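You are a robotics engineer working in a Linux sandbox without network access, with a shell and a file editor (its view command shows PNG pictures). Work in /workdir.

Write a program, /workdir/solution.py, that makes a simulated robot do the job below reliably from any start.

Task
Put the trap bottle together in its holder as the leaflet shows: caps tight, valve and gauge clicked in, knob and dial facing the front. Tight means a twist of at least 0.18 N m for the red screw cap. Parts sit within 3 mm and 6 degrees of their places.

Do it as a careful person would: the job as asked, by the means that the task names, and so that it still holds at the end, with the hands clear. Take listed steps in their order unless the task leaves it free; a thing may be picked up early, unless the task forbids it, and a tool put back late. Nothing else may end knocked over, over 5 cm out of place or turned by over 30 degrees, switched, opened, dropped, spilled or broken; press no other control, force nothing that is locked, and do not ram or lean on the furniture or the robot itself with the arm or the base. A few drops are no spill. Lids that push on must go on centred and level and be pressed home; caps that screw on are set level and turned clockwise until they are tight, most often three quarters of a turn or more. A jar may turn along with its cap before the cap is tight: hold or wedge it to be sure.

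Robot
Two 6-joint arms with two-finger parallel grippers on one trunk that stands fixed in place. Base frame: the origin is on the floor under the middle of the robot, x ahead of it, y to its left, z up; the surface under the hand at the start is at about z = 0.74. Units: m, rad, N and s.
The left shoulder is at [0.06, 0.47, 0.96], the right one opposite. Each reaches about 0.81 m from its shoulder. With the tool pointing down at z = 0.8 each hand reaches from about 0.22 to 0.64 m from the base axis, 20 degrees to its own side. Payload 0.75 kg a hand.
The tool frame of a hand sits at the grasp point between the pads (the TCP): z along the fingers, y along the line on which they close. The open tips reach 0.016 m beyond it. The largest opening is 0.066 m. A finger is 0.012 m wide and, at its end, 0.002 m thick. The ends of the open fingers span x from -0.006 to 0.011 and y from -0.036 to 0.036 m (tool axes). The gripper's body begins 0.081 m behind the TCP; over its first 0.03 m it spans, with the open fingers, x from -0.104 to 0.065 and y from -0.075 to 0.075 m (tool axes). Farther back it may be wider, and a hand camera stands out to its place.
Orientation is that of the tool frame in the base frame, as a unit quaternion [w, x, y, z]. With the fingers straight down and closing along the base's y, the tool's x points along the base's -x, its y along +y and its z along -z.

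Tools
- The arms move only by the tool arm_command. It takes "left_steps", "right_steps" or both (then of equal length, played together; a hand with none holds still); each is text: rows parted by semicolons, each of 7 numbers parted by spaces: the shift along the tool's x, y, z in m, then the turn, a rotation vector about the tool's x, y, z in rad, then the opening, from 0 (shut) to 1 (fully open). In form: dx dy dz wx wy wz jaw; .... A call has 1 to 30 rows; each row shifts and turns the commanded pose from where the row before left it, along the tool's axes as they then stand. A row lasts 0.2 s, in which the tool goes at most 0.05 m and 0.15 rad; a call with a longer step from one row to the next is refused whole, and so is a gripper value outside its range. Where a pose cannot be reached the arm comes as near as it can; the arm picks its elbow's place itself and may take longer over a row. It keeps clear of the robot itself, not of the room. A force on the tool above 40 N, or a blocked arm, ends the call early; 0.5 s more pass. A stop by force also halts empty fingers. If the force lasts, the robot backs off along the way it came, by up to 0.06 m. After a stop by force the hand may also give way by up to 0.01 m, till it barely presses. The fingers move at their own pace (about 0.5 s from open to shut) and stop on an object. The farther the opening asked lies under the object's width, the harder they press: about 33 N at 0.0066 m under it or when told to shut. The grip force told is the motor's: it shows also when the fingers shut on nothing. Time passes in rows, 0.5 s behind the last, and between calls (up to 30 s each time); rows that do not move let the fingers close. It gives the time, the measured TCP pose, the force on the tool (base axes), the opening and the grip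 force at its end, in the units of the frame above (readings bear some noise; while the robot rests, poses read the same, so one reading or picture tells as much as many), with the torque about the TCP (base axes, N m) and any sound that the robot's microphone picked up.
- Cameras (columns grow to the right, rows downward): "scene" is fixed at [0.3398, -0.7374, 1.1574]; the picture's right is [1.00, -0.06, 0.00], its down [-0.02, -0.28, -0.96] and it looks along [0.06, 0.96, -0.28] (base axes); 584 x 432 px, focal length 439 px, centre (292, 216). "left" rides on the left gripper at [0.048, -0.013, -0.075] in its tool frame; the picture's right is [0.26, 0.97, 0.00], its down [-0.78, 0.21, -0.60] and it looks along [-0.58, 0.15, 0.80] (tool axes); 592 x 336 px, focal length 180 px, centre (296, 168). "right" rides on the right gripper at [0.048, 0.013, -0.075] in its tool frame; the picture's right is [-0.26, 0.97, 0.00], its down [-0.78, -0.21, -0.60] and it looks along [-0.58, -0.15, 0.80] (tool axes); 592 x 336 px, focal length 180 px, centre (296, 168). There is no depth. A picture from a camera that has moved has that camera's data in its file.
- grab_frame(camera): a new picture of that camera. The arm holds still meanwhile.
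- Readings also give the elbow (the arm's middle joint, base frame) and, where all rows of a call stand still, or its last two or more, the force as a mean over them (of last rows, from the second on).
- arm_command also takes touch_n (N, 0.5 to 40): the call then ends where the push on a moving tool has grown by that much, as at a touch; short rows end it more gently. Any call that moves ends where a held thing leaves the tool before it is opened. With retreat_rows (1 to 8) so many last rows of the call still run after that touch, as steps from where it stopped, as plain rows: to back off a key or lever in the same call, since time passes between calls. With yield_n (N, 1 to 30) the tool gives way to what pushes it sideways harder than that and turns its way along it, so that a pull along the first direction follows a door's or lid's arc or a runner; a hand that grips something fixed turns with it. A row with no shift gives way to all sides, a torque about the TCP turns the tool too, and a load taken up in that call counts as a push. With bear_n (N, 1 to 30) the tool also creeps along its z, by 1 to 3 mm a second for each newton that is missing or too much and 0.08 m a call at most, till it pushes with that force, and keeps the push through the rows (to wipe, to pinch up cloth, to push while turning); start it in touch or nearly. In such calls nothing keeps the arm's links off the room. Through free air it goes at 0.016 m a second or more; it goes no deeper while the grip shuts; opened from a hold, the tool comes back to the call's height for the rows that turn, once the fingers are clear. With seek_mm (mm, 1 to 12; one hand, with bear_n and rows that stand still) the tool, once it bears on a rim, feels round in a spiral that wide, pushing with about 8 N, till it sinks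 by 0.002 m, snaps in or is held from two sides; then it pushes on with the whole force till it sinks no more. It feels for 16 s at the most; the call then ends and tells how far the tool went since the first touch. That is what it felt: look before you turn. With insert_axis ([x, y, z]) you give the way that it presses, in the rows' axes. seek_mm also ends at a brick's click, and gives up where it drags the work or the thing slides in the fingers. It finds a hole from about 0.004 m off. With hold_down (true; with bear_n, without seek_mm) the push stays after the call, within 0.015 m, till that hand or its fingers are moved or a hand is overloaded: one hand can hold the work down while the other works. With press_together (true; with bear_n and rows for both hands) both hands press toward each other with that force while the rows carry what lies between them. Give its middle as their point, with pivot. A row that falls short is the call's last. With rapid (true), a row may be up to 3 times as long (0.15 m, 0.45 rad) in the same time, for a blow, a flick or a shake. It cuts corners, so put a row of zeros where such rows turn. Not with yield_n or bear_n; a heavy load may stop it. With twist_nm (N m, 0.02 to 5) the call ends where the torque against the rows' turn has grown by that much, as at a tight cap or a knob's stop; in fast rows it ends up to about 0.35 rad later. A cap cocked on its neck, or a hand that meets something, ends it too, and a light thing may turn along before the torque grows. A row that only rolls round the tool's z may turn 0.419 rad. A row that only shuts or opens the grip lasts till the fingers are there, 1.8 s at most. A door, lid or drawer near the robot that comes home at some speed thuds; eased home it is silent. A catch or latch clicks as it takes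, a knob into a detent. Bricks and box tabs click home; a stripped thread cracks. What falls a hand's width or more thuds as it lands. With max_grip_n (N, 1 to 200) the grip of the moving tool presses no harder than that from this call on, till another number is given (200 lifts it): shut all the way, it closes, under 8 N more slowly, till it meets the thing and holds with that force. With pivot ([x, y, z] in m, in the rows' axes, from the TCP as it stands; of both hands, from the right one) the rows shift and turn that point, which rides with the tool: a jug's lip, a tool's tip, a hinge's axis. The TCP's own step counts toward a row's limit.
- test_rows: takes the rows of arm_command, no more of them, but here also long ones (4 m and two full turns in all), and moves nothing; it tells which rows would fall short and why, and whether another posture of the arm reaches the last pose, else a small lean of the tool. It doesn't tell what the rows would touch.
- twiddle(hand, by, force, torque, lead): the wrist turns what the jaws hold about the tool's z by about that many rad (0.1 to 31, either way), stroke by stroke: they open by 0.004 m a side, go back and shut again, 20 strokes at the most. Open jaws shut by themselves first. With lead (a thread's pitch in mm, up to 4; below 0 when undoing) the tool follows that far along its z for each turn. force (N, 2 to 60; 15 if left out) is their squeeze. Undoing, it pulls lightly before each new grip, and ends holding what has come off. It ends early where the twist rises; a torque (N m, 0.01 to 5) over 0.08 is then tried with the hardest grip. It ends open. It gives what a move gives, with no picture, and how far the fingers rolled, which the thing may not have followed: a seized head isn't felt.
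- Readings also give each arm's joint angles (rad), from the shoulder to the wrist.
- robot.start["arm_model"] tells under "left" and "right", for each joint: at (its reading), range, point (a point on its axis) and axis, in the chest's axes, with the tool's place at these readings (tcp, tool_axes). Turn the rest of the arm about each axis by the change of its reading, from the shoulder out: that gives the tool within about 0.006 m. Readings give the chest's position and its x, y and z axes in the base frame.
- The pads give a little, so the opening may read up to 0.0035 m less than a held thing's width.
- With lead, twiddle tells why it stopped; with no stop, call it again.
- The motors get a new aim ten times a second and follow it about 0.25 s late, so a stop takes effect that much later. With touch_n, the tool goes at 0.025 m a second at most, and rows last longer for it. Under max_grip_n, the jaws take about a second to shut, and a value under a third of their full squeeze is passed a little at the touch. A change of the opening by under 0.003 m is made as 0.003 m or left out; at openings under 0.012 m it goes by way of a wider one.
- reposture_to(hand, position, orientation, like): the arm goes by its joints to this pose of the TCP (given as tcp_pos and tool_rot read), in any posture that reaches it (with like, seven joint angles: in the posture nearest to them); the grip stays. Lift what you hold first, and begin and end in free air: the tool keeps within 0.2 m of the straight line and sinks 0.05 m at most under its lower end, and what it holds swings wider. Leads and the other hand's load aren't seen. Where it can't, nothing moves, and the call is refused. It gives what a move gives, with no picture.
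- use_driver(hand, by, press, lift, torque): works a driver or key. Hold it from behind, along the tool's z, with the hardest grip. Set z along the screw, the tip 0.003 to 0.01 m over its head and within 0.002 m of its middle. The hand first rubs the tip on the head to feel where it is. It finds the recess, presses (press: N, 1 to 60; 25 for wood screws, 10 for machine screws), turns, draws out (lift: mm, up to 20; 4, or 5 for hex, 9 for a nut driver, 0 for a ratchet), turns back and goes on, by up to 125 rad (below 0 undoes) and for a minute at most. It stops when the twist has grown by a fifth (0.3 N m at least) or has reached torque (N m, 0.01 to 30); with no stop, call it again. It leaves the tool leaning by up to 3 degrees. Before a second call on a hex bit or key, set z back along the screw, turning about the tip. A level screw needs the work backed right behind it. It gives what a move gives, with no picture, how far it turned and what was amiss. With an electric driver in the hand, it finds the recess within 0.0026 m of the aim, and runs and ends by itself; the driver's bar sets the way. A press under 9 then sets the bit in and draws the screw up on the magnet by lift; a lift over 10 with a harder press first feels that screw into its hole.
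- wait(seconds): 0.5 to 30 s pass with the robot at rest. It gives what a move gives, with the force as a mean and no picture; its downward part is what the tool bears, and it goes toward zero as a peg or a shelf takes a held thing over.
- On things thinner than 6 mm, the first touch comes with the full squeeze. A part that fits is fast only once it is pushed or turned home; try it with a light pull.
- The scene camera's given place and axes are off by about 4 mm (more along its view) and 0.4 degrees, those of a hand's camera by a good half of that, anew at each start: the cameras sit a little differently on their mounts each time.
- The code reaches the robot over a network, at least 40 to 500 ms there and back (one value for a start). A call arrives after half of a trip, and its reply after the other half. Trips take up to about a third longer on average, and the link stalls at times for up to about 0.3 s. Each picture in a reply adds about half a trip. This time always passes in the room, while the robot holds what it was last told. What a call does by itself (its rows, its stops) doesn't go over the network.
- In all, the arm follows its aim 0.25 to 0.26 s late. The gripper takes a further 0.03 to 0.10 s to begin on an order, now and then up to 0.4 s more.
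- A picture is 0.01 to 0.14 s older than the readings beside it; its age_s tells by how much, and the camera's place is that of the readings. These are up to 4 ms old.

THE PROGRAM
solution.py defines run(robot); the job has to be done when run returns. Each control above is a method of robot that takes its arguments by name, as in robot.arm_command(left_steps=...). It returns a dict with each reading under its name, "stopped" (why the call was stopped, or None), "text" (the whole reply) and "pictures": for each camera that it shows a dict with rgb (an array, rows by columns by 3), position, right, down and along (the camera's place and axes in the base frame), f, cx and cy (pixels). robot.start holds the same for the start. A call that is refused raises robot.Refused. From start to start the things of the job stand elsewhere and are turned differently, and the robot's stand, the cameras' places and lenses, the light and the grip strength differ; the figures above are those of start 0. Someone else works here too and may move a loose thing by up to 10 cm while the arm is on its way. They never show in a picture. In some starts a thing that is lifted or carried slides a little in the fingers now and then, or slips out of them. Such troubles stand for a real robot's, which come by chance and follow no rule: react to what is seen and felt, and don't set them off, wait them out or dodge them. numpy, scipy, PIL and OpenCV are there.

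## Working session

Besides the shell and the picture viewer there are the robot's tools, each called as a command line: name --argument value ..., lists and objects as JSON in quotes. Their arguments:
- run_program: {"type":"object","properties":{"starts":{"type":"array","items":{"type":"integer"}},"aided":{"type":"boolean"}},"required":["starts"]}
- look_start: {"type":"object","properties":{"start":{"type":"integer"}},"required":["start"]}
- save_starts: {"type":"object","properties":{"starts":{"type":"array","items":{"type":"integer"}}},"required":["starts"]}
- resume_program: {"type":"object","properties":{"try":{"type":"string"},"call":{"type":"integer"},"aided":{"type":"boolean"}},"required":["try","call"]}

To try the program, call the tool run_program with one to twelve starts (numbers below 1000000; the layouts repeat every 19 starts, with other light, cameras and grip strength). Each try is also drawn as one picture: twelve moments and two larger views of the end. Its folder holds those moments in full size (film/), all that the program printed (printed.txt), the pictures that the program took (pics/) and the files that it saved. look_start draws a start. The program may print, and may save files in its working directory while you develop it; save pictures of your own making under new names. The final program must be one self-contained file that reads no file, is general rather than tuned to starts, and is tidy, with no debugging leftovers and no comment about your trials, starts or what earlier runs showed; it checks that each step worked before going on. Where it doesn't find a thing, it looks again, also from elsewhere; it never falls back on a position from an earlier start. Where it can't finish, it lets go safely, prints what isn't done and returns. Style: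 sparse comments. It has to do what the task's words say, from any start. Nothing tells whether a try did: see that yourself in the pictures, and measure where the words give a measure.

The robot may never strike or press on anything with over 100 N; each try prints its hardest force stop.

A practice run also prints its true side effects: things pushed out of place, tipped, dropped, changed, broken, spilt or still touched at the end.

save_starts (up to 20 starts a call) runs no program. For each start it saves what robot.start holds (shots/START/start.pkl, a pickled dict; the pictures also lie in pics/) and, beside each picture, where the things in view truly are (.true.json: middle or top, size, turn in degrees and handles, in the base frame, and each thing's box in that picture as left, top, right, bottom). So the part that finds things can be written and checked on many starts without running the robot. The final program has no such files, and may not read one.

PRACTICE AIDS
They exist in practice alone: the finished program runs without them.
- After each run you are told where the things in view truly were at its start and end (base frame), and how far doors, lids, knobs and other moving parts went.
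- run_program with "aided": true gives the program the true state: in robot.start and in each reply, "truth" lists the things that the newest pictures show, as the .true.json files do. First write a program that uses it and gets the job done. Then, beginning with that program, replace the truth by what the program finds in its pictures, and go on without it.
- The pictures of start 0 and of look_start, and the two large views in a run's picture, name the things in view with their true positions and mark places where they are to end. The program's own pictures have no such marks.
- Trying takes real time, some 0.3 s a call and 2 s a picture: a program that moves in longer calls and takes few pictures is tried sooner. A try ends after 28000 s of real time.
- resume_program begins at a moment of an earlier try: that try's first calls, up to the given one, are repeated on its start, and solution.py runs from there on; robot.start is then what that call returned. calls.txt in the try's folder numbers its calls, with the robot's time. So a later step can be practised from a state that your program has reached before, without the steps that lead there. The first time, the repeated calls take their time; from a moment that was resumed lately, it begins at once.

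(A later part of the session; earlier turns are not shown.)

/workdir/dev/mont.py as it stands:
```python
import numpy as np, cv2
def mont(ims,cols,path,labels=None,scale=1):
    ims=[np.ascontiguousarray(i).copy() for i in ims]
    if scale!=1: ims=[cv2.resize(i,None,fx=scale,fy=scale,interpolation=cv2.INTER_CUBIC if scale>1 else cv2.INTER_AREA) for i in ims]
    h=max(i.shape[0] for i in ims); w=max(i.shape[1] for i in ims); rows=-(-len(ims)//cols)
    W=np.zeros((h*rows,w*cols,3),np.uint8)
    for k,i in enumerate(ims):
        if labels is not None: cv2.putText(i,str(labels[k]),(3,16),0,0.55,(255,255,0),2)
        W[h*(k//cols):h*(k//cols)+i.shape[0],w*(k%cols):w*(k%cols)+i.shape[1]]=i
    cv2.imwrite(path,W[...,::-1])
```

```bash
cd /workdir; cat src/e_plan.py
```

```text
# ---------------------------------------------------------------- free space

FOREARM = Body(Round(0.04, -0.03, FORE + 0.03))
PLATFORM = box(-0.3, 0.19, -1.0, 1.0, 0.6, 0.84)
UNEXPLORED = [PLATFORM, box(0.2, 0.7, -1.0, 1.0, 0.6, 0.925), box(0.69, 1.0, -1.0, 1.0, 0.6, 1.01)]
LITTERED = [box(0.2, 1.0, -1.0, 1.0, 0.6, TABLE + 0.025)]
ELSEWHERE = shift(-0.04, 0.06, 0.02)
FAR, HEADROOM = 0.04, 0.02
BACK_OFF = shift(z=-0.09)
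Grip = collections.namedtuple("Grip", "pose width opening dislike spare")
Move = collections.namedtuple("Move", "arm grip parent pose")


def room_around(holder):
    """The bench, the leaflets at its back and the neighbours' things at either side."""
    x, y = holder[:2, 3]
    return [PLATFORM, box(0.0, 1.0, -1.0, 1.0, 0.6, TABLE - 0.004),
            Block((TABLE, x + 0.185, 1.0, -1.0, 1.0), (1.02, x + 0.24, 1.0, -1.0, 1.0)),
            box(0.2, 1.0, -1.0, y - 0.36, 0.6, TABLE + 0.015), box(x + 0.01, 1.0, -1.0, y - 0.34, 0.6, TABLE + 0.08),
            box(0.2, 1.0, y + 0.48, 1.0, 0.6, TABLE + 0.12)]


def combinations(*values):
    return [v.ravel() for v in np.meshgrid(*values)]


def apart(a, A, b, B):
    """The gap between two placed bodies, as far as it is small."""
    M = inv(A) @ B
    if norm(apply(M, b.middle) - a.middle) > a.radius + b.radius + FAR:
        return FAR
    gap = FAR
    for body, points in ((a, apply(M, b.skin)), (b, apply(inv(M), a.skin))):
        gap = body.distance(points[norm(points - body.middle, axis=1) < body.radius + FAR]).min(initial=gap)
    return gap


class Space:
    """Knows what stands where, and finds ways through it."""

    def __init__(self, arms, things):
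        self.arms, self.things = arms, things
        self.room, self.middle = UNEXPLORED, None
        self.restless = 0.0  # How far chance sways the choice of a grip, so that one that failed is not tried for ever.
        self.random = np.random.default_rng(0)

    def known(self):
        return [t for t in self.things if all(x.local is not None for x in t.lineage()[:-1])]

    def family(self, root):
        return [t for t in self.things if root in t.lineage()]

    def bodies(self, *without):
        return [(t.body, t.pose) for t in self.known() if not set(without) & set(t.lineage())]

    def limbs(self, arm, q, gap):
        return [(hand_body(arm.hand, round(gap * 1000)), arm.tool_at(q)), (FOREARM, arm.shoulder @ links(q)[2])]

    def obstacles(self, arm, *without):
        return self.bodies(arm, *without) + [limb for a in self.arms if a is not arm for limb in self.limbs(a, a.q, a.gap)]

    def load(self, arm):
        return [(t.body, inv(arm.pose) @ t.pose) for t in self.family(arm)]

    def gap(self, moving, obstacles):
        points = np.vstack([apply(M, body.skin) for body, M in moving])
        return min([FAR] + [shape.distance(points).min() for shape in self.room]
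                   + [apart(*a, *b) for a in moving for b in obstacles])

    def clearance(self, arm, q, opening, obstacles, load=()):
        return self.gap(self.limbs(arm, q, opening) + [(body, arm.tool_at(q) @ M) for body, M in load], obstacles)

    def passable(self, arm, path, opening, obstacles, load, wanted):
        """Whether a path of joint angles keeps its distance, which may be less near its ends."""
        tips = forward(path)[:, :3, 3]
        need = np.minimum(*[self.clearance(arm, path[k], opening, obstacles, load) - 0.003
                            + 10 * wanted * norm(tips - tips[k], axis=1) for k in (0, -1)])
        return all(self.clearance(arm, path[k], opening, obstacles, load) >= min(need[k], wanted)
                   for k in self.random.permutation(len(path)))

    def travel(self, arm, goal, speed=0.2):
        """Moves through free air to a pose, by the joints; a load stays low and over the bench if it can."""
        obstacles, load, start = self.obstacles(arm), self.load(arm), arm.pose
        routes = [[], [raised(goal, 0.05)], [raised(start, 0.05)], [raised(start, 0.05), raised(goal, 0.05)]]
        routes += [[shift(*self.random.uniform([-0.1, -0.08, 0.0], [0.04, 0.08, 0.16]) * size) @ M for M in (start, goal)]
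                   for size in np.linspace(0.3, 1.5, 120)]
        paths = []
        for vias in routes:
            stops = [arm.q] + [np.clip(arm.solve(M)[0], Q_LOW, Q_HIGH) for M in vias] + [arm.solve(goal)[0]]
            path = np.vstack([arm.q] + [np.linspace(a, b, int(np.abs(b - a).max() / 0.05) + 2)[1:]
                                        for a, b in zip(stops, stops[1:])])
            tips = arm.tool_at(path)[:, :3, 3]
            risk = tips[1:, 2] - TABLE + 5 * np.maximum(self.middle[0] - 0.14 - tips[1:, 0], 0) if load else 0.1
            paths.append((len(path) / 5000 + (risk * norm(np.diff(tips, axis=0), axis=1)).sum(), path))
        for wanted, (_, path) in itertools.product((0.024, 0.017, 0.011), sorted(paths, key=lambda p: p[0])):
            if self.passable(arm, path, max(arm.jaw, arm.gap), obstacles, load, wanted):
                return arm.track(path[1:], speed)
        raise Failed("no free way for the %s arm" % arm.hand)

    def upright_way(self, arm, part, grip, start, end):
        """Joint angles that carry a part from one pose to another, upright and as low as may be."""
        t = np.linspace(0, 1, 41)
        obstacles, turned = self.bodies(part), yaw_of(end @ inv(start))
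        rest = untwist(inv(turn(2, turned) @ start) @ end)[3:]
        for lift, bulge, yaw in itertools.product((0, 0.04, 0.1), (0, 0.06, -0.06), (turned, turned - 2 * PI * np.sign(turned))):
            poses = turn(2, yaw * t) @ start @ [twist(np.r_[0, 0, 0, rest * s]) for s in t]
            way = (end - start)[:3, 3]
            poses[:, :3, 3] = start[:3, 3] + np.outer(t, way) + np.outer(np.sin(PI * t), [bulge, 0, 0])
            poses[:, 2, 3] = start[2, 3] + lift + way[2] * ramp(norm(way[:2]) * (1 - t), 0.19, 0.15)
            path, reach = arm.solve(np.concatenate([np.linspace(start, poses[0], 5)[:-1], poses,
                                                    np.linspace(poses[-1], end, 5)[1:]]) @ grip)
            if (reach.min() > 0.008 and (path > Q_LOW).all() and (path < Q_HIGH).all() and np.abs(np.diff(path, axis=0)).max() < 0.5
                    and self.passable(arm, path, part.width, obstacles, [(part.body, inv(grip))], 0.012)):
                return path
        return None

    def vantage(self, arm, points, distances, elevation, across, busy=(), ignore=()):
        """A free pose from which an arm's camera sees points well, if possible at right angles to other lines of sight."""
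        middle, eye = points.mean(0), arm.eye()
        d, heading, lean, roll = combinations(distances, rad(range(0, 360, 15)), rad([5, 20, 35, 50, 65]), rad([-90, -45, 0, 45, 90, 150, -150]))
        poses = hand_pose(middle, heading, lean, roll) @ shift(*-apply(eye, np.outer(d, [0, -0.39, 0.92])).T)
        eyes = (poses @ eye)[:, :3, 3]
        rays = (eyes - middle) / d[:, None]
        margin = arm.margin(poses)
        cost = 10 * d + 2 * np.abs(np.arcsin(rays[:, 2]) - elevation) - 0.5 * margin + 0.1 * np.abs(roll)
        for other in across:
            line = (other - middle)[:2]
            cost += 2 * (rays[:, :2] @ line / norm(line) / (norm(rays[:, :2], axis=1) + 1e-6)) ** 2
        obstacles, best = self.obstacles(arm) + list(busy), (np.inf, None)
        sights = self.obstacles(arm, *ignore)
        for k in np.flatnonzero(margin > 0.1)[cost[margin > 0.1].argsort()][:400]:
            if cost[k] > best[0]:
                break
            total = cost[k] + 4 * (1 - in_sight(points, eyes[k], sights).mean())
            if total < best[0] and self.clearance(arm, arm.solve(poses[k])[0], OPENING, obstacles) > 0.028:
                best = total, poses[k]
        return best[1]

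    def spots(self, part, rests, count):
        """Free places on the bench, the nearest first, where a part can be put down to take a new grip."""
        r = max(norm(apply(rest, part.body.skin)[:, :2], axis=1).max() for rest in rests)
        room, obstacles, free = Body(Round(r, 0, part.body.radius)), self.bodies(part), []
        points = self.middle + np.transpose(combinations(np.arange(-0.14, 0.13, 0.04), np.arange(-0.28, 0.33, 0.04)))
        for point in points[norm(points - part.pose[:2, 3], axis=1).argsort()]:
            if (len(free) < count and all(norm(point - other) > part.spacing for other in free)
                    and self.gap([(room, standing(*point, z=TABLE + 0.025))], []) > 0.02
                    and min(apart(room, standing(*point), *b) for b in obstacles) > 0.025):
                free.append(point)
        return [(None, standing(*point, yaw) @ rest) for point in free for yaw in rad(range(0, 360, 20)) for rest in rests]

    def choose(self, part, grips, goals, spots=()):
        """The first move of the best way to bring a part to a goal. Goals and spots are pairs of parent and pose."""
        held = part.parent in self.arms
        if held:
            grips = [part.grip._replace(pose=inv(part.local), dislike=0)] + grips
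        targets = [(part.parent, part.pose), *goals, *spots]
        states = np.array([pose for _, pose in targets])
        heights = np.array([0 if parent in self.arms else part.clear_of(parent) for parent, _ in targets])
        tools = states[:, None] @ np.array([grip.pose for grip in grips])
        skin = hand_body("left", 20).skin
        above = (tools[..., 2, :3] @ skin[ConvexHull(skin).vertices].T).min(-1) + tools[..., 2, 3] > TABLE - 0.003
        margin = np.zeros((2,) + above.shape)
        for M in (tools, shift(z=heights)[:, None] @ tools, tools @ BACK_OFF):
            margin[:, above] = np.maximum(margin[:, above], [1 - arm.margin(M[above]) for arm in self.arms])
        margin = np.hstack((1 - margin) * above)
        cost = np.where(margin > 0.02, 1.5 * (1 - margin) ** 2 + np.tile([grip.dislike for grip in grips], 2), np.inf)
        cost += self.restless * self.random.random(cost.shape[1])
        cost[1:] += 2 * norm(states[1:, :2, 3] - states[0, :2, 3], axis=1)[:, None]
        if held:
            cost[0] = np.inf
            cost[0, self.arms.index(part.parent) * len(grips)] = 0
        obstacles, checked = self.bodies(part), {(0, g) for g in range(cost.shape[1]) if held}
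        for _ in range(600):
            value = np.r_[np.inf, np.zeros(len(goals)), np.full(len(spots), np.inf)]
            for _ in range(4):
                onward = cost + value[:, None]
                total = cost + onward[1:].min(0) + 2
                value = np.minimum(value, total.min(1))
            if not np.isfinite(value[0]):
                return None
            moves, state = [], 0
            while not moves or state > len(goals):
                g = total[state].argmin()
                moves.append((state, g, onward[1:, g].argmin() + 1))
                state = moves[-1][2]
            for a, g, b in moves:
                arm, grip = self.arms[g // len(grips)], grips[g % len(grips)]
                for s in {a, b}:
                    if (s, g) not in checked:
                        checked.add((s, g))
                        gap = min(self.clearance(arm, arm.solve(states[s] @ grip.pose @ shift(z=-z))[0], grip.opening, obstacles)
                                  for z in (0, 0.03, 0.09))
                        cost[s, g] += np.inf if gap < 0.002 else 100 * max(0.004 - gap, 0)
                if part.weight and np.isfinite(cost[[a, b], g]).all() and self.upright_way(
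                        arm, part, grip.pose, raised(states[a], heights[a]), raised(states[b], heights[b])) is None:
                    cost[b, g] = np.inf
            if all(np.isfinite(cost[[a, b], g]).all() for a, g, b in moves):
                a, g, b = moves[0]
                note("plan", [(self.arms[g // len(grips)].hand, "lean %.0f" % np.degrees(PI - lean_of(grips[g % len(grips)].pose)),
                               getattr(targets[b][0], "name", None), "tilt %.0f" % np.degrees(lean_of(states[b]))) for a, g, b in moves])
                return Move(self.arms[g // len(grips)], grips[g % len(grips)], *targets[b])
        return None
```

```bash
cd /workdir; sed -n 1,345p src/f_job.py
```

```text
# ---------------------------------------------------------------- the job

ANY_WAY = np.arange(0, 360, 15)
HALF_TURN, FULL_TURN, ROLLS = np.arange(0, PI, 0.06), np.arange(0, 2 * PI, 0.13), rad(np.arange(-30, 31, 2))
IN_HOLE = np.array([0.0005, 0.0005, 0.0003, 0.012, 0.012, 0.05])
IN_HAND = np.array([0.003, 0.0005, 0.003, 0.03, 0.09, 0.03])
ON_SEAT = np.array([0.001, 0.001, 0.004, 0.03, 0.03, 0.05])
FALLEN = np.array([0.005, 0.005, 0.003, 0.1, 0.1, 0.1])
ANCHOR = np.array([0.001, 0.001, 0.0007, 0.001, 0.001, 0.005])
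AROUND = standing(*combinations(np.arange(-6, 7) * 0.0025, np.arange(-6, 7) * 0.0025, np.arange(-3, 4) * 0.1), 0)
NUDGES = [(0, 0, 0), (0, 0, 0), (0.0012, 0, 0.04), (-0.0012, 0, -0.04), (0, 0.0012, 0.08), (0, -0.0012, -0.08)]
THREAD_DEPTH, THREAD_PITCH, FIRM_TWIST = 0.009, 0.0035, 0.3
# Poses of the left hand (x, y, z, heading, lean, roll); the right hand mirrors them.
PARKED = (0.33, 0.55, 1.04, 0, 10, 0)
SURVEY = [(0.3, 0.38, 0.99, -30, 40, 0), (0.42, 0.2, 0.98, -40, 5, 0), (0.32, 0.01, 0.98, 30, 45, -150),
          (0.47, 0.24, 0.99, 30, 35, 150), (0.4, 0.08, 0.98, -50, 15, 0), (0.28, -0.03, 0.97, -10, 40, 0),
          (0.47, 0.02, 0.98, -90, 40, -150), (0.4, 0.05, 1.0, -70, 50, -150), (0.57, 0.22, 0.99, -100, 50, 150)]
# How a thing is searched for: the ways it can rest, the heights of its level edges, the yaws to scan,
# the further yaws to tell apart, and the least likeness that counts as found.
Looks = collections.namedtuple("Looks", "rests heights yaws flips least")


def mirrored(arm, x, y, z, heading, lean, roll):
    s = -SIDE[arm.hand]
    return hand_pose([x, s * y, z], rad(s * heading), rad(lean), rad(s * roll))


def grips(height, depth, width, opening, headings, leans, liked):
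    """Tool poses in the frame of an upright part."""
    return [Grip(hand_pose([0, 0, height], rad(heading), rad(lean)) @ shift(z=-depth), width, opening, abs(lean - liked) / 50, False)
            for heading in headings for lean in leans]


def spare(at, depth, width, headings=ANY_WAY, leans=(45, 55, 70, 90, 110, 125, 135), dislike=0.0):
    """Grips with the very tips, for a part that has fallen over."""
    return [Grip(at @ hand_pose([0, 0, 0], *rad(angles)) @ shift(z=-depth), width, width + 0.013, dislike + angles[1] / 200, True)
            for angles in itertools.product(headings, leans, (0, 180))]


class Part(Thing):
    """A thing to be fitted. Heights count from its seat: where it meets the mouth, and where it rests till pushed or turned."""

    weight, spacing, spins, spare_grips, guide, rolls = 0.0, 0.07, ANY_WAY, [], None, SAME[None]
    clicks = screws = clicked = done = False

    def __init__(self, name, body, looks, socket, seat, store=None, place=None, **facts):
        super().__init__(name, body, looks, store, place)
        self.socket, self.seat, self.store, self.place = socket, seat, store, place
        self.hover, self.grip = facts["mouth"] + 0.007, facts["grips"][0]
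        self.__dict__.update(facts)

    @property
    def width(self):
        return self.grip.width

    @property
    def opening(self):
        return self.grip.opening

    @property
    def origin(self):
        return self.local[:3, 3]

    @property
    def tip(self):
        """The lowest point on its axis, in the tool's frame."""
        return apply(self.local, UP * self.body.skin[:, 2].min())

    @property
    def lowest(self):
        return apply(self.pose, self.body.skin)[:, 2].min()

    @property
    def play(self):
        """Its freedom in the fingers."""
        return IN_HAND * ([1, 1, 1, 4, 1.5, 4] if self.grip.spare else [1, 1, 1, 0.6, 0.4, 0.6] if self.weight else 1)

    @property
    def well_held(self):
        return norm((self.grip.pose - inv(self.local))[:3, 3]) < 0.006

    def clear_of(self, parent):
        """How high it has to be lifted to come free."""
        return HEADROOM + (0 if parent is None else self.hover if parent is self.socket else self.mouth)

    def slid(self):
        """Poses in the fingers that it may have slid, swung or rolled to."""
        s, across, swing = combinations(np.arange(-0.009, 0.028, 0.0015), [-0.003, 0, 0.003], rad(np.arange(-30, 31, 2)))
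        x, _, z = -self.local[:3, 2]
        slid = turn(1, swing) @ shift(s * x + across * z, 0, s * z - across * x) @ self.local
        return np.concatenate([slid, self.local @ self.rolls])

    def askew(self):
        """Poses in which it may be stuck on its seat or in its store."""
        seat, tilts = self.seat if self.parent is self.socket else self.place, rad(np.arange(-21, 22, 3))
        height, x, y = combinations(np.arange(-0.002, min(self.hover, 0.06), 0.002), tilts, tilts)
        return seat @ turn(0, x) @ turn(1, y) @ shift(z=height) @ turn(2, yaw_of(inv(seat) @ self.local))


def make_things():
    """The holder, the two stores, and the parts in the leaflet's order."""
    holder = Thing("holder", HOLDER)
    stand = Thing("stand", STAND, Looks([SAME], [0.005, STAND_TOP], HALF_TURN, [0, PI], 0.27))
    block = Thing("block", BLOCK, Looks([SAME], [BLOCK_TOP], HALF_TURN, [0, PI], 0.27))
    bottle = Part("bottle", BOTTLE, Looks([SAME], [0.001], [0], FULL_TURN, 0.11), holder, shift(z=FLOOR),
                  grips=grips(0.1145, 0, 0.027, 0.046, [-90, 90], [0, 12, 24, 33, 41, 48], 15),
                  mouth=0.029, rest=0.0, spins=[0], weight=4.4, spacing=0)
    tubes, caps = [], []
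    for name, body, side, y, tilts, least in (("long tube", LONG_TUBE, "left", -1, [87], 0.48),
                                              ("short tube", SHORT_TUBE, "right", 1, [99, 78], 0.3)):
        length = -body.skin[:, 2].min()
        looks = Looks([body.resting(turn(1, rad(tilt))) for tilt in tilts], [0.0105], HALF_TURN, [0, PI], least)
        tubes.append(Part(name, body, looks, bottle, shift(0, y * NECK_Y, NECK_TOP), stand, shift(0, y * 0.026, STAND_TOP),
                          grips=grips(0.026, 0, 0.0105, 0.03, ANY_WAY, [25, 35, 45], 35), mouth=length, rest=0.0045,
                          spare_grips=spare(shift(z=0.022), 0.0095, 0.0105)
                          + [g for z in np.arange(0.022, length, 0.04) for g in spare(shift(z=-z), 0.0105, 0.0075, dislike=1)]))
        looks = Looks([SAME, CAP.resting(turn(0, PI)), CAP.resting(FORWARD)], [0.018], HALF_TURN[::4], [0, PI], 0.3)
        caps.append(Part(side + " cap", CAP, looks, bottle, raised(tubes[-1].seat, -0.012),
                         grips=grips(0.0135, 0.007, 0.0326, 0.048, ANY_WAY, [20, 30, 38], 30),
                         spare_grips=spare(shift(z=0.0095), 0.009, 0.0326, leans=(10, 45, 55, 70, 90, 110, 125, 135, 145, 165)),
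                         mouth=0.036, hover=0.059, rest=THREAD_DEPTH, screws=True, guide=tubes[-1]))
    looks = Looks([VALVE.resting(FORWARD @ turn(2, rad(roll))) for roll in (83, -83)], [0.012], FULL_TURN, [0], 0.27)
    valve = Part("valve", VALVE, looks, bottle, shift(z=MIDDLE_TOP), block, shift(0, -0.035, BLOCK_TOP),
                 grips=grips(0.041, 0.004, 0.023, 0.038, ANY_WAY, [25, 35, 45], 35),
                 spare_grips=spare(shift(z=0.04), 0.009, 0.023) + spare(shift(z=-0.01), 0.009, 0.018, leans=(45, 65, 90), dislike=1),
                 mouth=0.017, rest=0.0113, spins=[0], clicks=True, rolls=turn(2, ROLLS))
    looks = Looks([GAUGE.resting(turn(1, s * PI / 2), [0, 0, 0.033]) for s in (-1, 1)], [0.0206], [0], FULL_TURN, 0.24)
    gauge = Part("gauge", GAUGE, looks, valve, shift(z=VALVE_TOP), block, shift(0, 0.03, BLOCK_TOP),
                 grips=grips(0.032, 0.002, 0.021, 0.04, [-90, 90], [20, 30, 40, 50, 60], 45),
                 spare_grips=[g for a in range(-50, 51, 25)
                              for g in spare(shift(z=0.033) @ turn(0, rad(a)), 0.008, 0.0475, (0, 180), dislike=abs(a) / 50)],
                 mouth=0.011, rest=0.001, spins=[0], clicks=True, rolls=shift(z=0.033) @ turn(0, ROLLS) @ shift(z=-0.033))
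    return [holder, stand, block, bottle, *tubes, *caps, valve, gauge]


class Job:
    def __init__(self, robot):
        self.robot = robot
        self.arms = [Arm(robot, hand) for hand in SIDE]
        things = make_things()
        self.holder, self.stores, self.parts = things[0], things[1:3], things[3:]
        self.bottle, self.caps, self.gauge = self.parts[0], self.parts[3:5], self.parts[6]
        self.space = Space(self.arms, things)

    # ------------------------------------------------------------ looking

    def look(self, arm):
        return View(arm, self.robot.grab_frame(camera=arm.hand)["pictures"][arm.hand], self.arms)

    def other(self, arm):
        return self.arms[arm is self.arms[0]]

    def park(self, arm):
        pose = mirrored(arm, *PARKED)
        if norm((arm.pose - pose)[:3, 3]) > 0.04:
            self.space.travel(arm, pose)

    def tour(self, near=None, offset=SAME):
        """Pictures of the bench from above; given a point, only the six that show it best."""
        stops = [(arm, offset @ mirrored(arm, *pose)) for arm in self.arms for pose in SURVEY]
        if near is not None:
            rays = np.array([apply(inv(pose @ arm.eye()), near) for arm, pose in stops])
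            cost = norm(rays, axis=1) + 0.5 * ramp(norm(rays[:, :2] / [1.5, 0.85], axis=1) / np.maximum(rays[:, 2], 0.01), 0.5, 1.1)
            stops = [stops[k] for k in sorted(cost.argsort()[:6])]
        views = []
        for arm, pose in stops:
            self.park(self.other(arm))
            if arm.margin(pose) > -0.2 and self.space.clearance(arm, arm.solve(pose)[0], OPENING, self.space.obstacles(arm)) > 0.015:
                self.space.travel(arm, pose)
                views.append(self.look(arm))
        return views

    def close_ups(self, thing):
        """Three pictures of a thing from near by and from different sides."""
        points, views = apply(thing.pose, thing.body.skin[::len(thing.body.skin) // 40]), []
        for arm in sorted(self.arms * 3, key=lambda a: norm(a.shoulder[:3, 3] - points.mean(0))):
            self.park(self.other(arm))
            pose = self.space.vantage(arm, points, [0.15, 0.19, 0.24, 0.3], rad(60), [v.eye for v in views], ignore=[thing])
            if pose is not None:
                self.space.travel(arm, pose)
                views.append(self.look(arm))
            if len(views) == 3:
                break
        return views

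    def find_holder(self, views):
        holder = self.holder
        for x, y, _ in peaks(views, "blue", 0.02, 0.06, 3):
            holder.local = standing(x, y, PI)
            fit(views, [holder], {holder: flat(0.05, 1e-4)}, [32, 20, 12], self.arms, match_blue)
            fit(views, [holder], {holder: flat(0.05, 0.3)}, [12, 10, 8, 6, 4, 2, 1, 0, 0], self.arms)
            note("holder", "like %.2f" % likeness(views, [holder], [holder]))
            if likeness(views, [holder], [holder]) > 0.2:
                return True
            holder.local = None
            for arm in self.arms:
                arm.errors = np.zeros(len(ARM_SIGMA))
            for view in views:
                view.slip = SAME
                view.update()
        return False

    def survey(self):
        """Finds all things and, by the same pictures, the errors of both arms."""
        views = self.tour()
        if not self.find_holder(views):
            views += self.tour(offset=ELSEWHERE)
            if not self.find_holder(views):
                raise Failed("the holder is nowhere to be seen")
        loose = [*self.stores, *self.caps, self.bottle]
        for thing in loose:
            if self.find(views, thing, [SAME]) < thing.looks.least:
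                thing.local, thing.lost = None, True
        known = self.space.known()
        fit(views, known, {t: IN_HOLE if t.parent else flat(0.02, 0.1) for t in known}, [4, 2, 1, 0, 0], self.arms)
        self.space.room, self.space.middle = room_around(self.holder.pose), self.holder.pose[:2, 3]
        for thing in loose:
            if thing.lost:
                self.search(thing)
        if self.caps[0].pose[1, 3] < self.caps[1].pose[1, 3]:
            self.caps[0].local, self.caps[1].local = self.caps[1].local, self.caps[0].local

    def find(self, views, thing, rests, seats=()):
        """Puts a thing where the pictures show it best, on the bench or on a seat; returns its likeness there."""
        _, heights, yaws, flips, least = thing.looks
        thing.parent = thing.local = None
        known, family, found = self.space.known(), self.space.family(thing), [(0, None, None)]
        for rest in rests:
            thing.local = SAME
            free = (M for M in places(views, family, rest, heights, yaws)
                    if all(apart(thing.body, M @ rest, t.body, t.pose) > -0.004
                           and (t.body is not thing.body or norm((M - t.pose)[:2, 3]) > 0.02) for t in known))
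            for M in itertools.islice(free, 3):
                thing.local = M @ rest
                near, options = best_views(views, thing, 7), []
                for flip in flips:
                    thing.local = M @ turn(2, flip) @ rest
                    if rest is not SAME:
                        poses = M @ turn(2, flip) @ AROUND @ rest
                        thing.local = poses[rate(near, thing, poses).argmax()]
                    options.append((likeness(near, family, known + family), thing.local))
                thing.local = max(options, key=lambda option: option[0])[1]
                fit(near, family, {thing: flat(0.005, 0.1) if rest is SAME else FALLEN}, [3, 1.5, 0], others=known + family)
                score = likeness(near, family, known + family)
                if thing is self.gauge:
                    dial_up = votes(near, "bright", apply(thing.pose, DIAL * [np.sign(thing.pose[2, 0]), 1, 1])).mean() > 0.55
                    score *= 1 if dial_up == (thing.pose[2, 0] > 0) else 0.5
                found.append((score, None, thing.local))
                if score > 1.6 * least:
                    break
        for thing.parent, thing.local in seats:
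            score = hunt(best_views(views, thing, 5), thing, known + family, thing.askew(), 2 * ON_SEAT)
            found.append((score, thing.parent, thing.local))
        note("find", thing.name, [round(float(f[0]), 2) for f in found[1:]])
        score, thing.parent, thing.local = max(found, key=lambda f: f[0])
        return score

    def search(self, thing):
        """Finds a thing that is not where it was: first round that place, then all over the bench, then from elsewhere."""
        near = [] if thing.local is None else [dict(near=thing.pose[:3, 3])]
        seats = [(thing.socket, thing.seat), (thing.store, thing.place)] if thing in self.parts else []
        seats = [seat for seat in seats if seat[0] in self.space.known()]
        room, views, rests, least = self.space.room, [], thing.looks.rests, thing.looks.least
        tall = UNEXPLORED if thing.body.radius > 0.06 and rests[0] is SAME else LITTERED
        thing.parent = thing.local = None
        try:
            self.space.room = room + tall
            for arm in self.arms:
                arm.grip(OPENING)
            for how in near + [{}, dict(offset=ELSEWHERE)]:
                views += self.tour(**how)
                score = self.find(views, thing, rests, seats)
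                if score > 0.55 * least and (score < 1.6 * least or lean_of(thing.pose) > 0.1 or thing.parent):
                    views += self.close_ups(thing)
                    score = self.find(views, thing, rests, seats)
                if score > least:
                    thing.lost = False
                    return
                thing.parent = thing.local = None
        finally:
            self.space.room = room
        raise Failed("the %s is nowhere to be seen" % thing.name)

    def confirm(self, arm, part):
        """Checks by the hand's own camera that a part is still where it was seen, and refines its place."""
        root = part.lineage()[-2]
        view, family, known = self.look(arm), self.space.family(root), self.space.known()
        before = part.pose  # dev
        if root is self.holder:
            return self.locate(part, part.socket, [view])
        freedom = flat(0.003, 0.04) if lean_of(root.pose) < 0.01 else FALLEN * [0.6, 0.6, 0.2, 0.3, 0.3, 0.5]
        fit([view], family, {**{t: IN_HOLE for t in family}, root: freedom}, [6, 3, 1.5, 0], others=known)
        score = likeness([view], family, known)
        note("confirm", part.name, "like %.2f" % score, "own %.2f" % likeness([view], [part], known), "moved", untwist(inv(before) @ part.pose) * 1e3)
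        if score < (1.25 if lean_of(root.pose) < 0.01 else 0.8) * root.looks.least * root.doubt:
            root.doubt, root.lost = 0.8 * root.doubt, True
            raise Failed("the %s is not where it was" % root.name)

    def locate(self, part, socket, views):
        """Finds how a part lies in the fingers or on its seat, together with what takes it."""
        known, held, root = self.space.known(), part.parent in self.arms, socket.lineage()[-2]
        before = inv(socket.pose) @ part.pose  # dev
        score = hunt(views, part, known, part.slid() if held else part.askew(), part.play if held else 2 * ON_SEAT)  # dev value
        loose = {t: IN_HOLE for t in self.space.family(root)}
        loose.update({root: ANCHOR, self.bottle: flat(0.001, 0.03)} if root is self.holder else {root: flat(0.003, 0.04)})
        loose[part] = part.play if held else ON_SEAT
        fit(views, list(loose), loose, [8, 4, 2, 1, 0], others=known)
        after = inv(socket.pose) @ part.pose  # dev
        note("locate", part.name, "like %.2f" % score, [np.round(agreement([v], part, known), 2).tolist() for v in views],
             "change", untwist(inv(before) @ after) * 1e3, "off", untwist(inv(part.seat if socket is part.socket else part.place) @ after) * 1e3)
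        return likeness(views, [part], known)

    def measure(self, part, socket, arms):
        return self.locate(part, socket, [self.look(arm) for arm in arms])

    def inspect(self, arm, part):
        """Looks whether a part has slid in the fingers, and if so lifts it by as much as it has sunk."""
        if arm.gap < 0.6 * part.width:
            raise Failed("the %s has left the fingers" % part.name)
        tip, lowest = part.tip, part.lowest
        score = hunt([self.look(arm)], part, self.space.known(), part.slid(), part.play)  # dev value
        note("inspect", part.name, "like %.2f" % score, "gap %.1f" % (arm.gap * 1e3), (part.tip - tip) * 1e3)
        if lowest - part.lowest > 0.003:
            arm.line(raised(arm.pose, lowest - part.lowest), 0.05)
        return norm(part.tip - tip) > 0.003

    def watch(self, arm, part, seat, poses):
        """Brings the other hand to where it sees a part meet a seat, clear of the poses that this arm will take."""
        watcher = self.other(arm)
        low = [s.skin[s.skin[:, 2] < part.body.skin[:, 2].min() + 0.03] for s in part.body.shapes]
        low = np.vstack([skin[np.linspace(0, len(skin) - 1, 17).astype(int)] for skin in low if len(skin)])
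        points = np.vstack([apply(raised(seat, h), low * [1.15, 1.15, 1]) for h in (part.mouth, part.hover)])
        busy = [limb for M in poses for limb in self.space.limbs(arm, arm.solve(M)[0], part.opening)]
        pose = self.space.vantage(watcher, points, [0.13, 0.16, 0.2, 0.25, 0.31], rad(30), [(poses[0] @ arm.eye())[:3, 3]], busy)
        if pose is None:
            return [arm]
        if watcher.jaw < OPENING:
            watcher.grip(OPENING)
        self.space.travel(watcher, pose)
        return [arm, watcher]

    # ------------------------------------------------------------ handling
```

```bash
cd /workdir; sed -n 346,700p src/f_job.py
```

```text
    def goals(self, part):
        """A knob or dial is aimed between the holder's front and its socket's, as the bottle has play in its notch."""
        seat = raised(part.socket.pose @ part.seat, THREAD_DEPTH * part.screws)
        if part.clicks:
            seat = seat @ turn(2, 0.7 * yaw_of(inv(seat) @ self.holder.pose))
        return [(part.socket, seat @ turn(2, rad(spin))) for spin in part.spins]

    def spots(self, part):
        spots = self.space.spots(part, part.looks.rests, 40 if part.weight else 8)
        if part.store:
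            spots += [(part.store, part.store.pose @ part.place @ turn(2, rad(spin))) for spin in ANY_WAY]
        return spots

    def decide(self, part):
        goals, every = self.goals(part), part.grips + part.spare_grips
        move = self.space.choose(part, part.grips, goals) or self.space.choose(part, every, goals, self.spots(part))
        if move is None and part.parent in self.arms:
            move = self.way_out(part)
        if move is None:
            raise Failed("no way to bring the %s to its place" % part.name)
        return move

    def way_out(self, part):
        """A move that gets a held part out of the hand: to where it rests well, else onto the bench as it is held."""
        as_held = [part.body.resting(turn(axis, rad(tilt)) @ shift(*-part.pose[:3, 3]) @ part.pose)
                   for axis in (0, 1) for tilt in (-30, 0, 30)]
        return self.space.choose(part, [], self.spots(part)) or self.space.choose(part, [], self.space.spots(part, as_held, 8))

    def reach(self, arm, part, grip):
        """Brings the open fingers round a part."""
        self.park(self.other(arm))
        arm.grip(part.opening)
        self.space.travel(arm, part.pose @ grip @ BACK_OFF)
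        self.confirm(arm, part)
        arm.line(part.pose @ grip @ shift(z=-0.04))
        self.confirm(arm, part)
        arm.settle(part.pose @ grip @ shift(z=-0.036), 0.0015)
        arm.line(part.pose @ grip, 0.04)
        arm.settle(part.pose @ grip, 0.001, tries=4)

    def close(self, arm, part, force=200):
        arm.grip(0, max_grip_n=force)
        if abs(arm.gap - part.width) > 0.004:
            part.lost = True
            raise Failed("the fingers did not close on the %s" % part.name)

    def take(self, move, part):
        arm, part.grip = move.arm, move.grip
        self.reach(arm, part, part.grip.pose)
        self.close(arm, part)
        if part.store and part.parent is part.store:
            part.place = part.place @ turn(2, yaw_of(inv(part.place) @ part.local))
        part.attach(arm)
        part.local = shift(y=-(part.local @ part.grip.pose)[1, 3]) @ part.local
        return arm

    def fetch(self, part):
        lift, on_bench = part.clear_of(part.parent), part.parent is None
        arm = self.take(self.decide(part), part)
        start = part.pose
        arm.bear(part.weight, part.pose[:3, 3])
        arm.line(raised(arm.pose, lift), 0.05)
        if self.inspect(arm, part):
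            self.inspect(arm, part)
        if part.weight and on_bench and not part.well_held:
            self.set_down(arm, part, start)

    def set_down(self, arm, part, goal):
        arm.line(raised(goal, -0.003 - 0.0006 * part.weight) @ inv(part.local), 0.03, free=False)
        self.release(arm, part, None)
        settled = turn(2, yaw_of(part.pose @ inv(goal))) @ goal
        part.local = shift(*(part.pose - settled)[:2, 3]) @ settled

    def release(self, arm, part, parent):
        arm.bear(-part.weight, part.pose[:3, 3])
        arm.press(arm.pose, 0, part.tip, 2)
        part.attach(parent)
        arm.grip(part.opening)
        arm.line(arm.pose @ shift(z=-0.055), 0.06)

    def deliver(self, part, move):
        arm, grip = move.arm, move.grip.pose
        goal = raised(move.pose, -THREAD_DEPTH * (part.screws and move.parent is not None))
        over = raised(goal, part.clear_of(move.parent))
        self.park(self.other(arm))
        if part.weight:
            path = self.space.upright_way(arm, part, grip, part.pose, over)
            if path is None:
                raise Failed("no way to carry the %s" % part.name)
            arm.track(path[1:], 0.05)
        else:
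            self.space.travel(arm, over @ grip, 0.15)
        if self.inspect(arm, part):
            return
        if move.parent:
            self.insert(arm, part, move.parent, inv(move.parent.pose) @ goal)
        else:
            self.set_down(arm, part, goal)

    def insert(self, arm, part, socket, seat):
        def tool(height, nudge=SAME):
            aside = SAME
            if part.guide:
                head = apply(part.guide.pose, 0.04 * UP) - apply(socket.pose @ part.guide.seat, 0.04 * UP)
                aside = shift(*head[:2] * ramp(height, rest + 0.005, part.mouth))
            return raised(aside @ socket.pose @ seat @ nudge, height) @ inv(part.local)

        def miss():
            return apply(tool(0), part.tip) - apply(arm.pose, part.tip)

        rest = part.rest if socket is part.socket else 0
        eyes = self.watch(arm, part, socket.pose @ seat, [tool(part.hover), tool(0), tool(0) @ shift(z=-0.055)])
        levels = [h for h in (part.mouth - 0.012, rest + 0.004) if rest + 0.003 < h < part.mouth - 0.011]
        for x, y, yaw in NUDGES:
            nudge = standing(x, y, yaw if part.weight else 0, 0)
            for _ in range(3):
                arm.line(tool(part.hover), 0.05)
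                arm.settle(tool(part.hover), 0.0012, part.tip, tries=3)
                before = miss()
                self.measure(part, socket, eyes)
                if norm(miss() - before) < 0.002:
                    break
            arm.line(tool(part.mouth + 0.003, nudge), 0.03)
            off = arm.settle(tool(part.mouth + 0.003, nudge), 0.0005, part.tip, 3)  # dev value
            for level in levels + [rest - 0.002]:
                arm.line(tool(level, nudge), 0.03, free=False)
                lag = -miss()[2] - max(level, rest)
                if part.weight and lag > 0.0025:
                    arm.line(tool(level - min(lag, 0.006), nudge), 0.03, free=False)
                note("lower", part.name, "settled %.1f" % (off * 1e3), "to %.1f" % (level * 1e3), -miss() * 1e3, arm.force)
                if -miss()[2] > max(level, rest) + 0.0045:
                    break
                if level == rest + 0.004:
                    off = arm.settle(tool(level), 0.0008, part.origin, 4, 3)  # dev value
            else:
                if socket is part.store:
                    self.release(arm, part, socket)
                    part.local = part.place = seat
                    return self.measure(part, socket, eyes)
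                if self.finish(arm, part, tool(0), eyes):
                    return
        raise Failed("the %s does not go in" % part.name)

    def finish(self, arm, part, pose, eyes):
        """Presses a push fit home, lets the part go and looks how it sits; False if it only stands on the rim."""
        pushed = part.rest > 0 and not part.screws
        well_held = part.well_held
        if pushed and not self.push_home(arm, part, pose, (6, 11, 16, 20, 24, 28, 32)[:7 if well_held else 2]):
            return False
        self.release(arm, part, part.socket)
        part.local = raised(part.seat, 0.001 if pushed else part.rest) @ turn(2, yaw_of(inv(part.seat) @ part.local))
        if self.measure(part, part.socket, eyes) < 0.5 * min(part.looks.least, 0.25) and not part.clicked:
            part.lost = True
            raise Failed("the %s is not to be seen on its seat" % part.name)
        height = (part.local - part.seat)[2, 3]
        part.done = not part.screws and (part.clicked if part.clicks else height < 0.0022 and (well_held or not pushed))
        if part is self.bottle and part.done:
            part.local = standing(*part.local[:2, 3], yaw_of(part.local), FLOOR)
        return True

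    def push_home(self, arm, part, pose, forces):
        start = apply(arm.pose, part.origin)
        for force in forces:
            arm.press(pose, force, part.origin)
            sunk, height = (start - apply(arm.pose, part.origin))[2], apply(arm.pose - pose, part.origin)[2]
            part.clicked |= "snap" in arm.reply["text"]
            note("press", force, "sunk %.1f" % (sunk * 1e3), (apply(arm.pose, part.origin) - apply(pose, part.origin)) * 1e3, arm.force)
            if height < -0.008 or (part.clicked if part.clicks else sunk > 0.0035 and force > 12):
                break
            if force > 6 and height > part.mouth - 0.004:
                return False
        return True

    def seated(self, part):
        """Whether a part sits in its socket so that it only has to be pressed or screwed home."""
        if part.parent is not part.socket or lean_of(part.local) > rad(8) or (part.local - part.seat)[2, 3] > part.rest + 0.005:
            return False
        return len(part.spins) > 1 or abs(yaw_of(inv(self.goals(part)[0][1]) @ part.pose)) < rad(15 if part.clicks else 5)

    def press_again(self, part):
        goal = min((pose for _, pose in self.goals(part)), key=lambda M: abs(yaw_of(inv(M) @ part.pose)))
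        move = self.space.choose(part, part.grips, [(part.socket, goal)])
        if move is None:
            raise Failed("no way to press the %s home" % part.name)
        arm = self.take(move, part)
        pose = goal @ inv(part.local)
        self.finish(arm, part, pose, self.watch(arm, part, goal, [pose, pose @ shift(z=-0.055)]))

    def stroke_plan(self, cap):
        """The arm and the row of grips, turning clockwise, with which a cap is best screwed down."""
        seat, obstacles, options = cap.socket.pose @ cap.seat, self.space.bodies(cap), []
        for arm, lean, first, span in itertools.product(self.arms, (20, 30, 38), range(0, 360, 10), (90, 60)):
            row = hand_pose([0, 0, 0.0135], rad(np.arange(first, first - span - 1, -5)), rad(lean)) @ shift(z=-0.007)
            margin = min(arm.margin(seat @ row).min(), arm.margin(raised(seat, 0.01) @ row[[0, -1]] @ BACK_OFF).min())
            if margin > 0.1:
                options.append(((1 - margin) ** 2 + abs(lean - 30) / 50 + 60 / span, arm, row))
        for _, arm, row in sorted(options, key=lambda option: option[0]):
            if all(self.space.clearance(arm, q, cap.opening, obstacles) > 0.005 for q in arm.solve(seat @ row[::3])[0]):
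                return arm, row
        raise Failed("no way to turn the %s" % cap.name)

    def stroke(self, arm, cap, row, depth, feel):
        """Turns a gripped cap through a row of grips; returns its height then and how often it resisted firmly."""
        seat, firm = cap.socket.pose @ cap.seat, 0
        sink = np.arange(len(row)) * rad(5) * THREAD_PITCH / (2 * PI)
        poses = shift(z=np.maximum(depth - sink, 0) - 0.001) @ seat @ row
        for piece in np.array_split(poses[1:], len(row) // 3 if feel else 1):
            arm.follow(piece, 0.125, free=False, twist_nm=0.3)
            firm += arm.torque[2] > FIRM_TWIST
            note("twist", "depth %.1f" % (depth * 1e3), arm.force, arm.torque * 100, "gap %.1f" % (arm.gap * 1e3))
            if firm == 2 or arm.reply["stopped"]:
                break
        turned = norm(untwist(inv(arm.pose) @ seat @ row[0])[3:])
        return max(depth - turned * THREAD_PITCH / (2 * PI), 0), firm

    def tighten(self, cap):
        arm, row = self.stroke_plan(cap)
        cap.local = raised(cap.seat, np.clip((cap.local - cap.seat)[2, 3], 0, THREAD_DEPTH))
        self.reach(arm, cap, row[0])
        depth, firm, late = np.clip((cap.local - cap.seat)[2, 3], 0, THREAD_DEPTH), 0, 0
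        for _ in range(24):
            late += depth < 0.0006
            self.close(arm, cap, 24 if late < 5 else 30)
            depth, felt = self.stroke(arm, cap, row, depth, late > 0)
            firm += felt
            arm.grip(cap.opening, max_grip_n=200)
            if firm >= 2 or late == 7:
                break
            seat = raised(cap.socket.pose @ cap.seat, depth)
            here = norm(untwist(inv(arm.pose) @ seat @ row[0])[3:])
            arm.follow(seat @ row[min(int(here / rad(5)), len(row) - 1)::-1], 0.2)
            arm.settle(seat @ row[0], 0.0012, tries=3)
        arm.line(arm.pose @ shift(z=-0.055), 0.06)
        cap.local = raised(cap.seat, depth)
        self.measure(cap, cap.socket, [arm])
        cap.done = firm >= 2 and (cap.local - cap.seat)[2, 3] < 0.002

    def recover(self, part):
        """After a mishap: finds out whether the part is still held, and gets the hands clear of things."""
        if part.parent in self.arms:
            arm = part.parent
            arm.grip(0)
            if arm.gap > 0.6 * part.width:
                if self.space.gap([(part.body, part.pose)], self.space.bodies(part)) < 0.008:
                    arm.line(raised(arm.pose, 0.015), 0.05)
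                return self.inspect(arm, part)
            note("DROPPED", part.name, part.pose[:3, 3] * 1e3)
            arm.bear(-part.weight, part.pose[:3, 3])
            part.attach(None)
            part.lost = True
        for arm in self.arms:
            self.back_off(arm, max(arm.gap, part.opening))

    def back_off(self, arm, opening):
        """Opens a hand and, if it is close to something, draws it back as far as the arm allows."""
        arm.grip(opening, max_grip_n=200)
        if self.space.clearance(arm, arm.q, arm.gap, self.space.bodies()) < 0.025:
            with contextlib.suppress(Failed):
                for _ in range(3):
                    arm.line(arm.pose @ shift(z=-0.02), 0.06)

    def step(self, part):
        lost = [t for t in self.space.things if t.lost]
        if part.parent in self.arms:
            self.deliver(part, self.decide(part))
        elif lost:
            self.search(lost[0])
        elif not self.seated(part):
            self.fetch(part)
        else:
            (self.tighten if part.screws else self.press_again)(part)

    def install(self, part):
        troubles, shaken = [], False
        for _ in range(30):
            self.space.restless = 0.5 * max(len(troubles) - 1, 0)
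            try:
                if shaken:
                    self.recover(part)
                shaken = False
                self.step(part)
            except Failed as failure:
                note("TROUBLE", failure)
                troubles.append(str(failure))
                shaken = True
            stage(self, part.name)
            if part.done:
                return
            if len(troubles) == 10 or sum("nowhere" in trouble for trouble in troubles) == 2:
                break
        raise Failed(troubles[-1] if troubles else "the %s does not get home" % part.name)

    def leave(self):
        """Puts down what is still held and takes the hands away."""
        for part in self.parts:
            for _ in range(3):
                if part.parent in self.arms:
                    with contextlib.suppress(Failed):
                        self.recover(part)
                        move = self.way_out(part) if part.parent in self.arms else None
                        if move:
                            self.deliver(part, move)
        for arm in self.arms:
            with contextlib.suppress(Failed):
                if self.space.load(arm):
                    arm.line(raised(arm.pose, TABLE + 0.02 - arm.pose[2, 3]), 0.02, free=False, touch_n=4)
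            with contextlib.suppress(Failed):
                for part in self.space.family(arm):
                    part.attach(None)
                self.back_off(arm, arm.gap + 0.015)
                self.park(arm)


def run(robot):
    job = Job(robot)
    try:
        job.survey()
        for part in job.parts:
            job.install(part)
        print("The trap bottle is put together.")
    except Failed as failure:
        print("Not done: %s (%s)." % (", ".join(part.name for part in job.parts if not part.done), failure))
    finally:
        job.leave()
```

```bash
cd /workdir; cat dev/t28.py | head -60; cat dev/t25.py; cat dev/sub.py; ls runs | tail -70 | tr '\n' ' '; grep -l "find gauge" runs/03*/log.txt
```

```text
from harness import *
from mont import mont
import glob
ims=[];L=[]
for d in sorted(glob.glob('/workdir/runs/032*')):
    for f in sorted(glob.glob(d+'/confirm_*.pkl'),key=lambda f:int(f.split('_')[-1][:-4]))[::-1]:
        job,views,part=load(f)
        if part[0].name=='gauge' and part[0].parent.name=='block': last=(job,views,part)
        elif part[0].name=='valve': break
    job,(v,),(g,)=last; revive(v); K=job.space.known()
    print(d[-3:],'colour %.2f'%colour_share([v],[g],K),'edges gauge',np.round(agreement([v],g,K),2),'block',np.round(agreement([v],g.parent,K),2))
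    ims.append(overlay(v,K,3,(g.pose[:3,3],33))); 
    m=v.picture['rgb']; v.picture['rgb']=(np.dstack([v.masks['yellow']]*3)*255).astype(np.uint8); ims.append(overlay(v,[],3,(g.pose[:3,3],33))); L+=[d[-3:],'']
mont(ims,6,'/workdir/v/a.png',L)
from harness import *
import harness
trap.note=lambda *a:print('  ',*a)
run,n,name=sys.argv[1:4]
job,views,part=load(f'/workdir/runs/{run}/{n}.pkl')
for v in views: revive(v)
th=[t for t in job.parts if t.name==name][0]
T=[t for v in views for t in v.truth or []]; th.local=None
print(true_of(th,T))
_fit=trap.fit
def fit(*a,**k):
    b=middle(th); y=np.degrees(yaw_of(th.pose)); r=_fit(*a,**k); print('   at',b*1e3,'->',middle(th)*1e3,'axis',th.pose[:3,2]*100); return r
trap.fit=fit
job.find(views[:int(sys.argv[4])],th,th.looks.rests)
def sub(f,a,b):
    f='/workdir/src/'+f; s=open(f).read(); assert s.count(a)==1,(f,a,s.count(a)); open(f,'w').write(s.replace(a,b))
015_start5 016_start5 017_start5 018_start5 019_start5 020_start5 021_start5 022_start0 022_start1 022_start2 022_start3 022_start4 022_start5 023_start0 024_start0 025_start0 026_start0 027_start39 027_start40 027_start41 027_start42 027_start44 027_start46 027_start47 027_start48 027_start49 027_start53 027_start55 027_start56 028_start57 028_start58 028_start59 028_start60 028_start61 028_start62 028_start64 028_start66 028_start67 028_start69 029_start76 029_start78 029_start79 029_start80 029_start82 029_start84 029_start86 029_start87 029_start90 029_start94 030_start86 031_start100 031_start102 031_start104 031_start107 031_start110 031_start95 031_start97 031_start98 032_start114 032_start115 032_start116 032_start117 032_start118 032_start119 032_start120 032_start121 032_start122 032_start123 032_start124 032_start125 runs/031_start102/log.txt
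runs/031_start104/log.txt
runs/031_start107/log.txt
runs/031_start110/log.txt
runs/031_start95/log.txt
runs/031_start97/log.txt
runs/032_start116/log.txt
```

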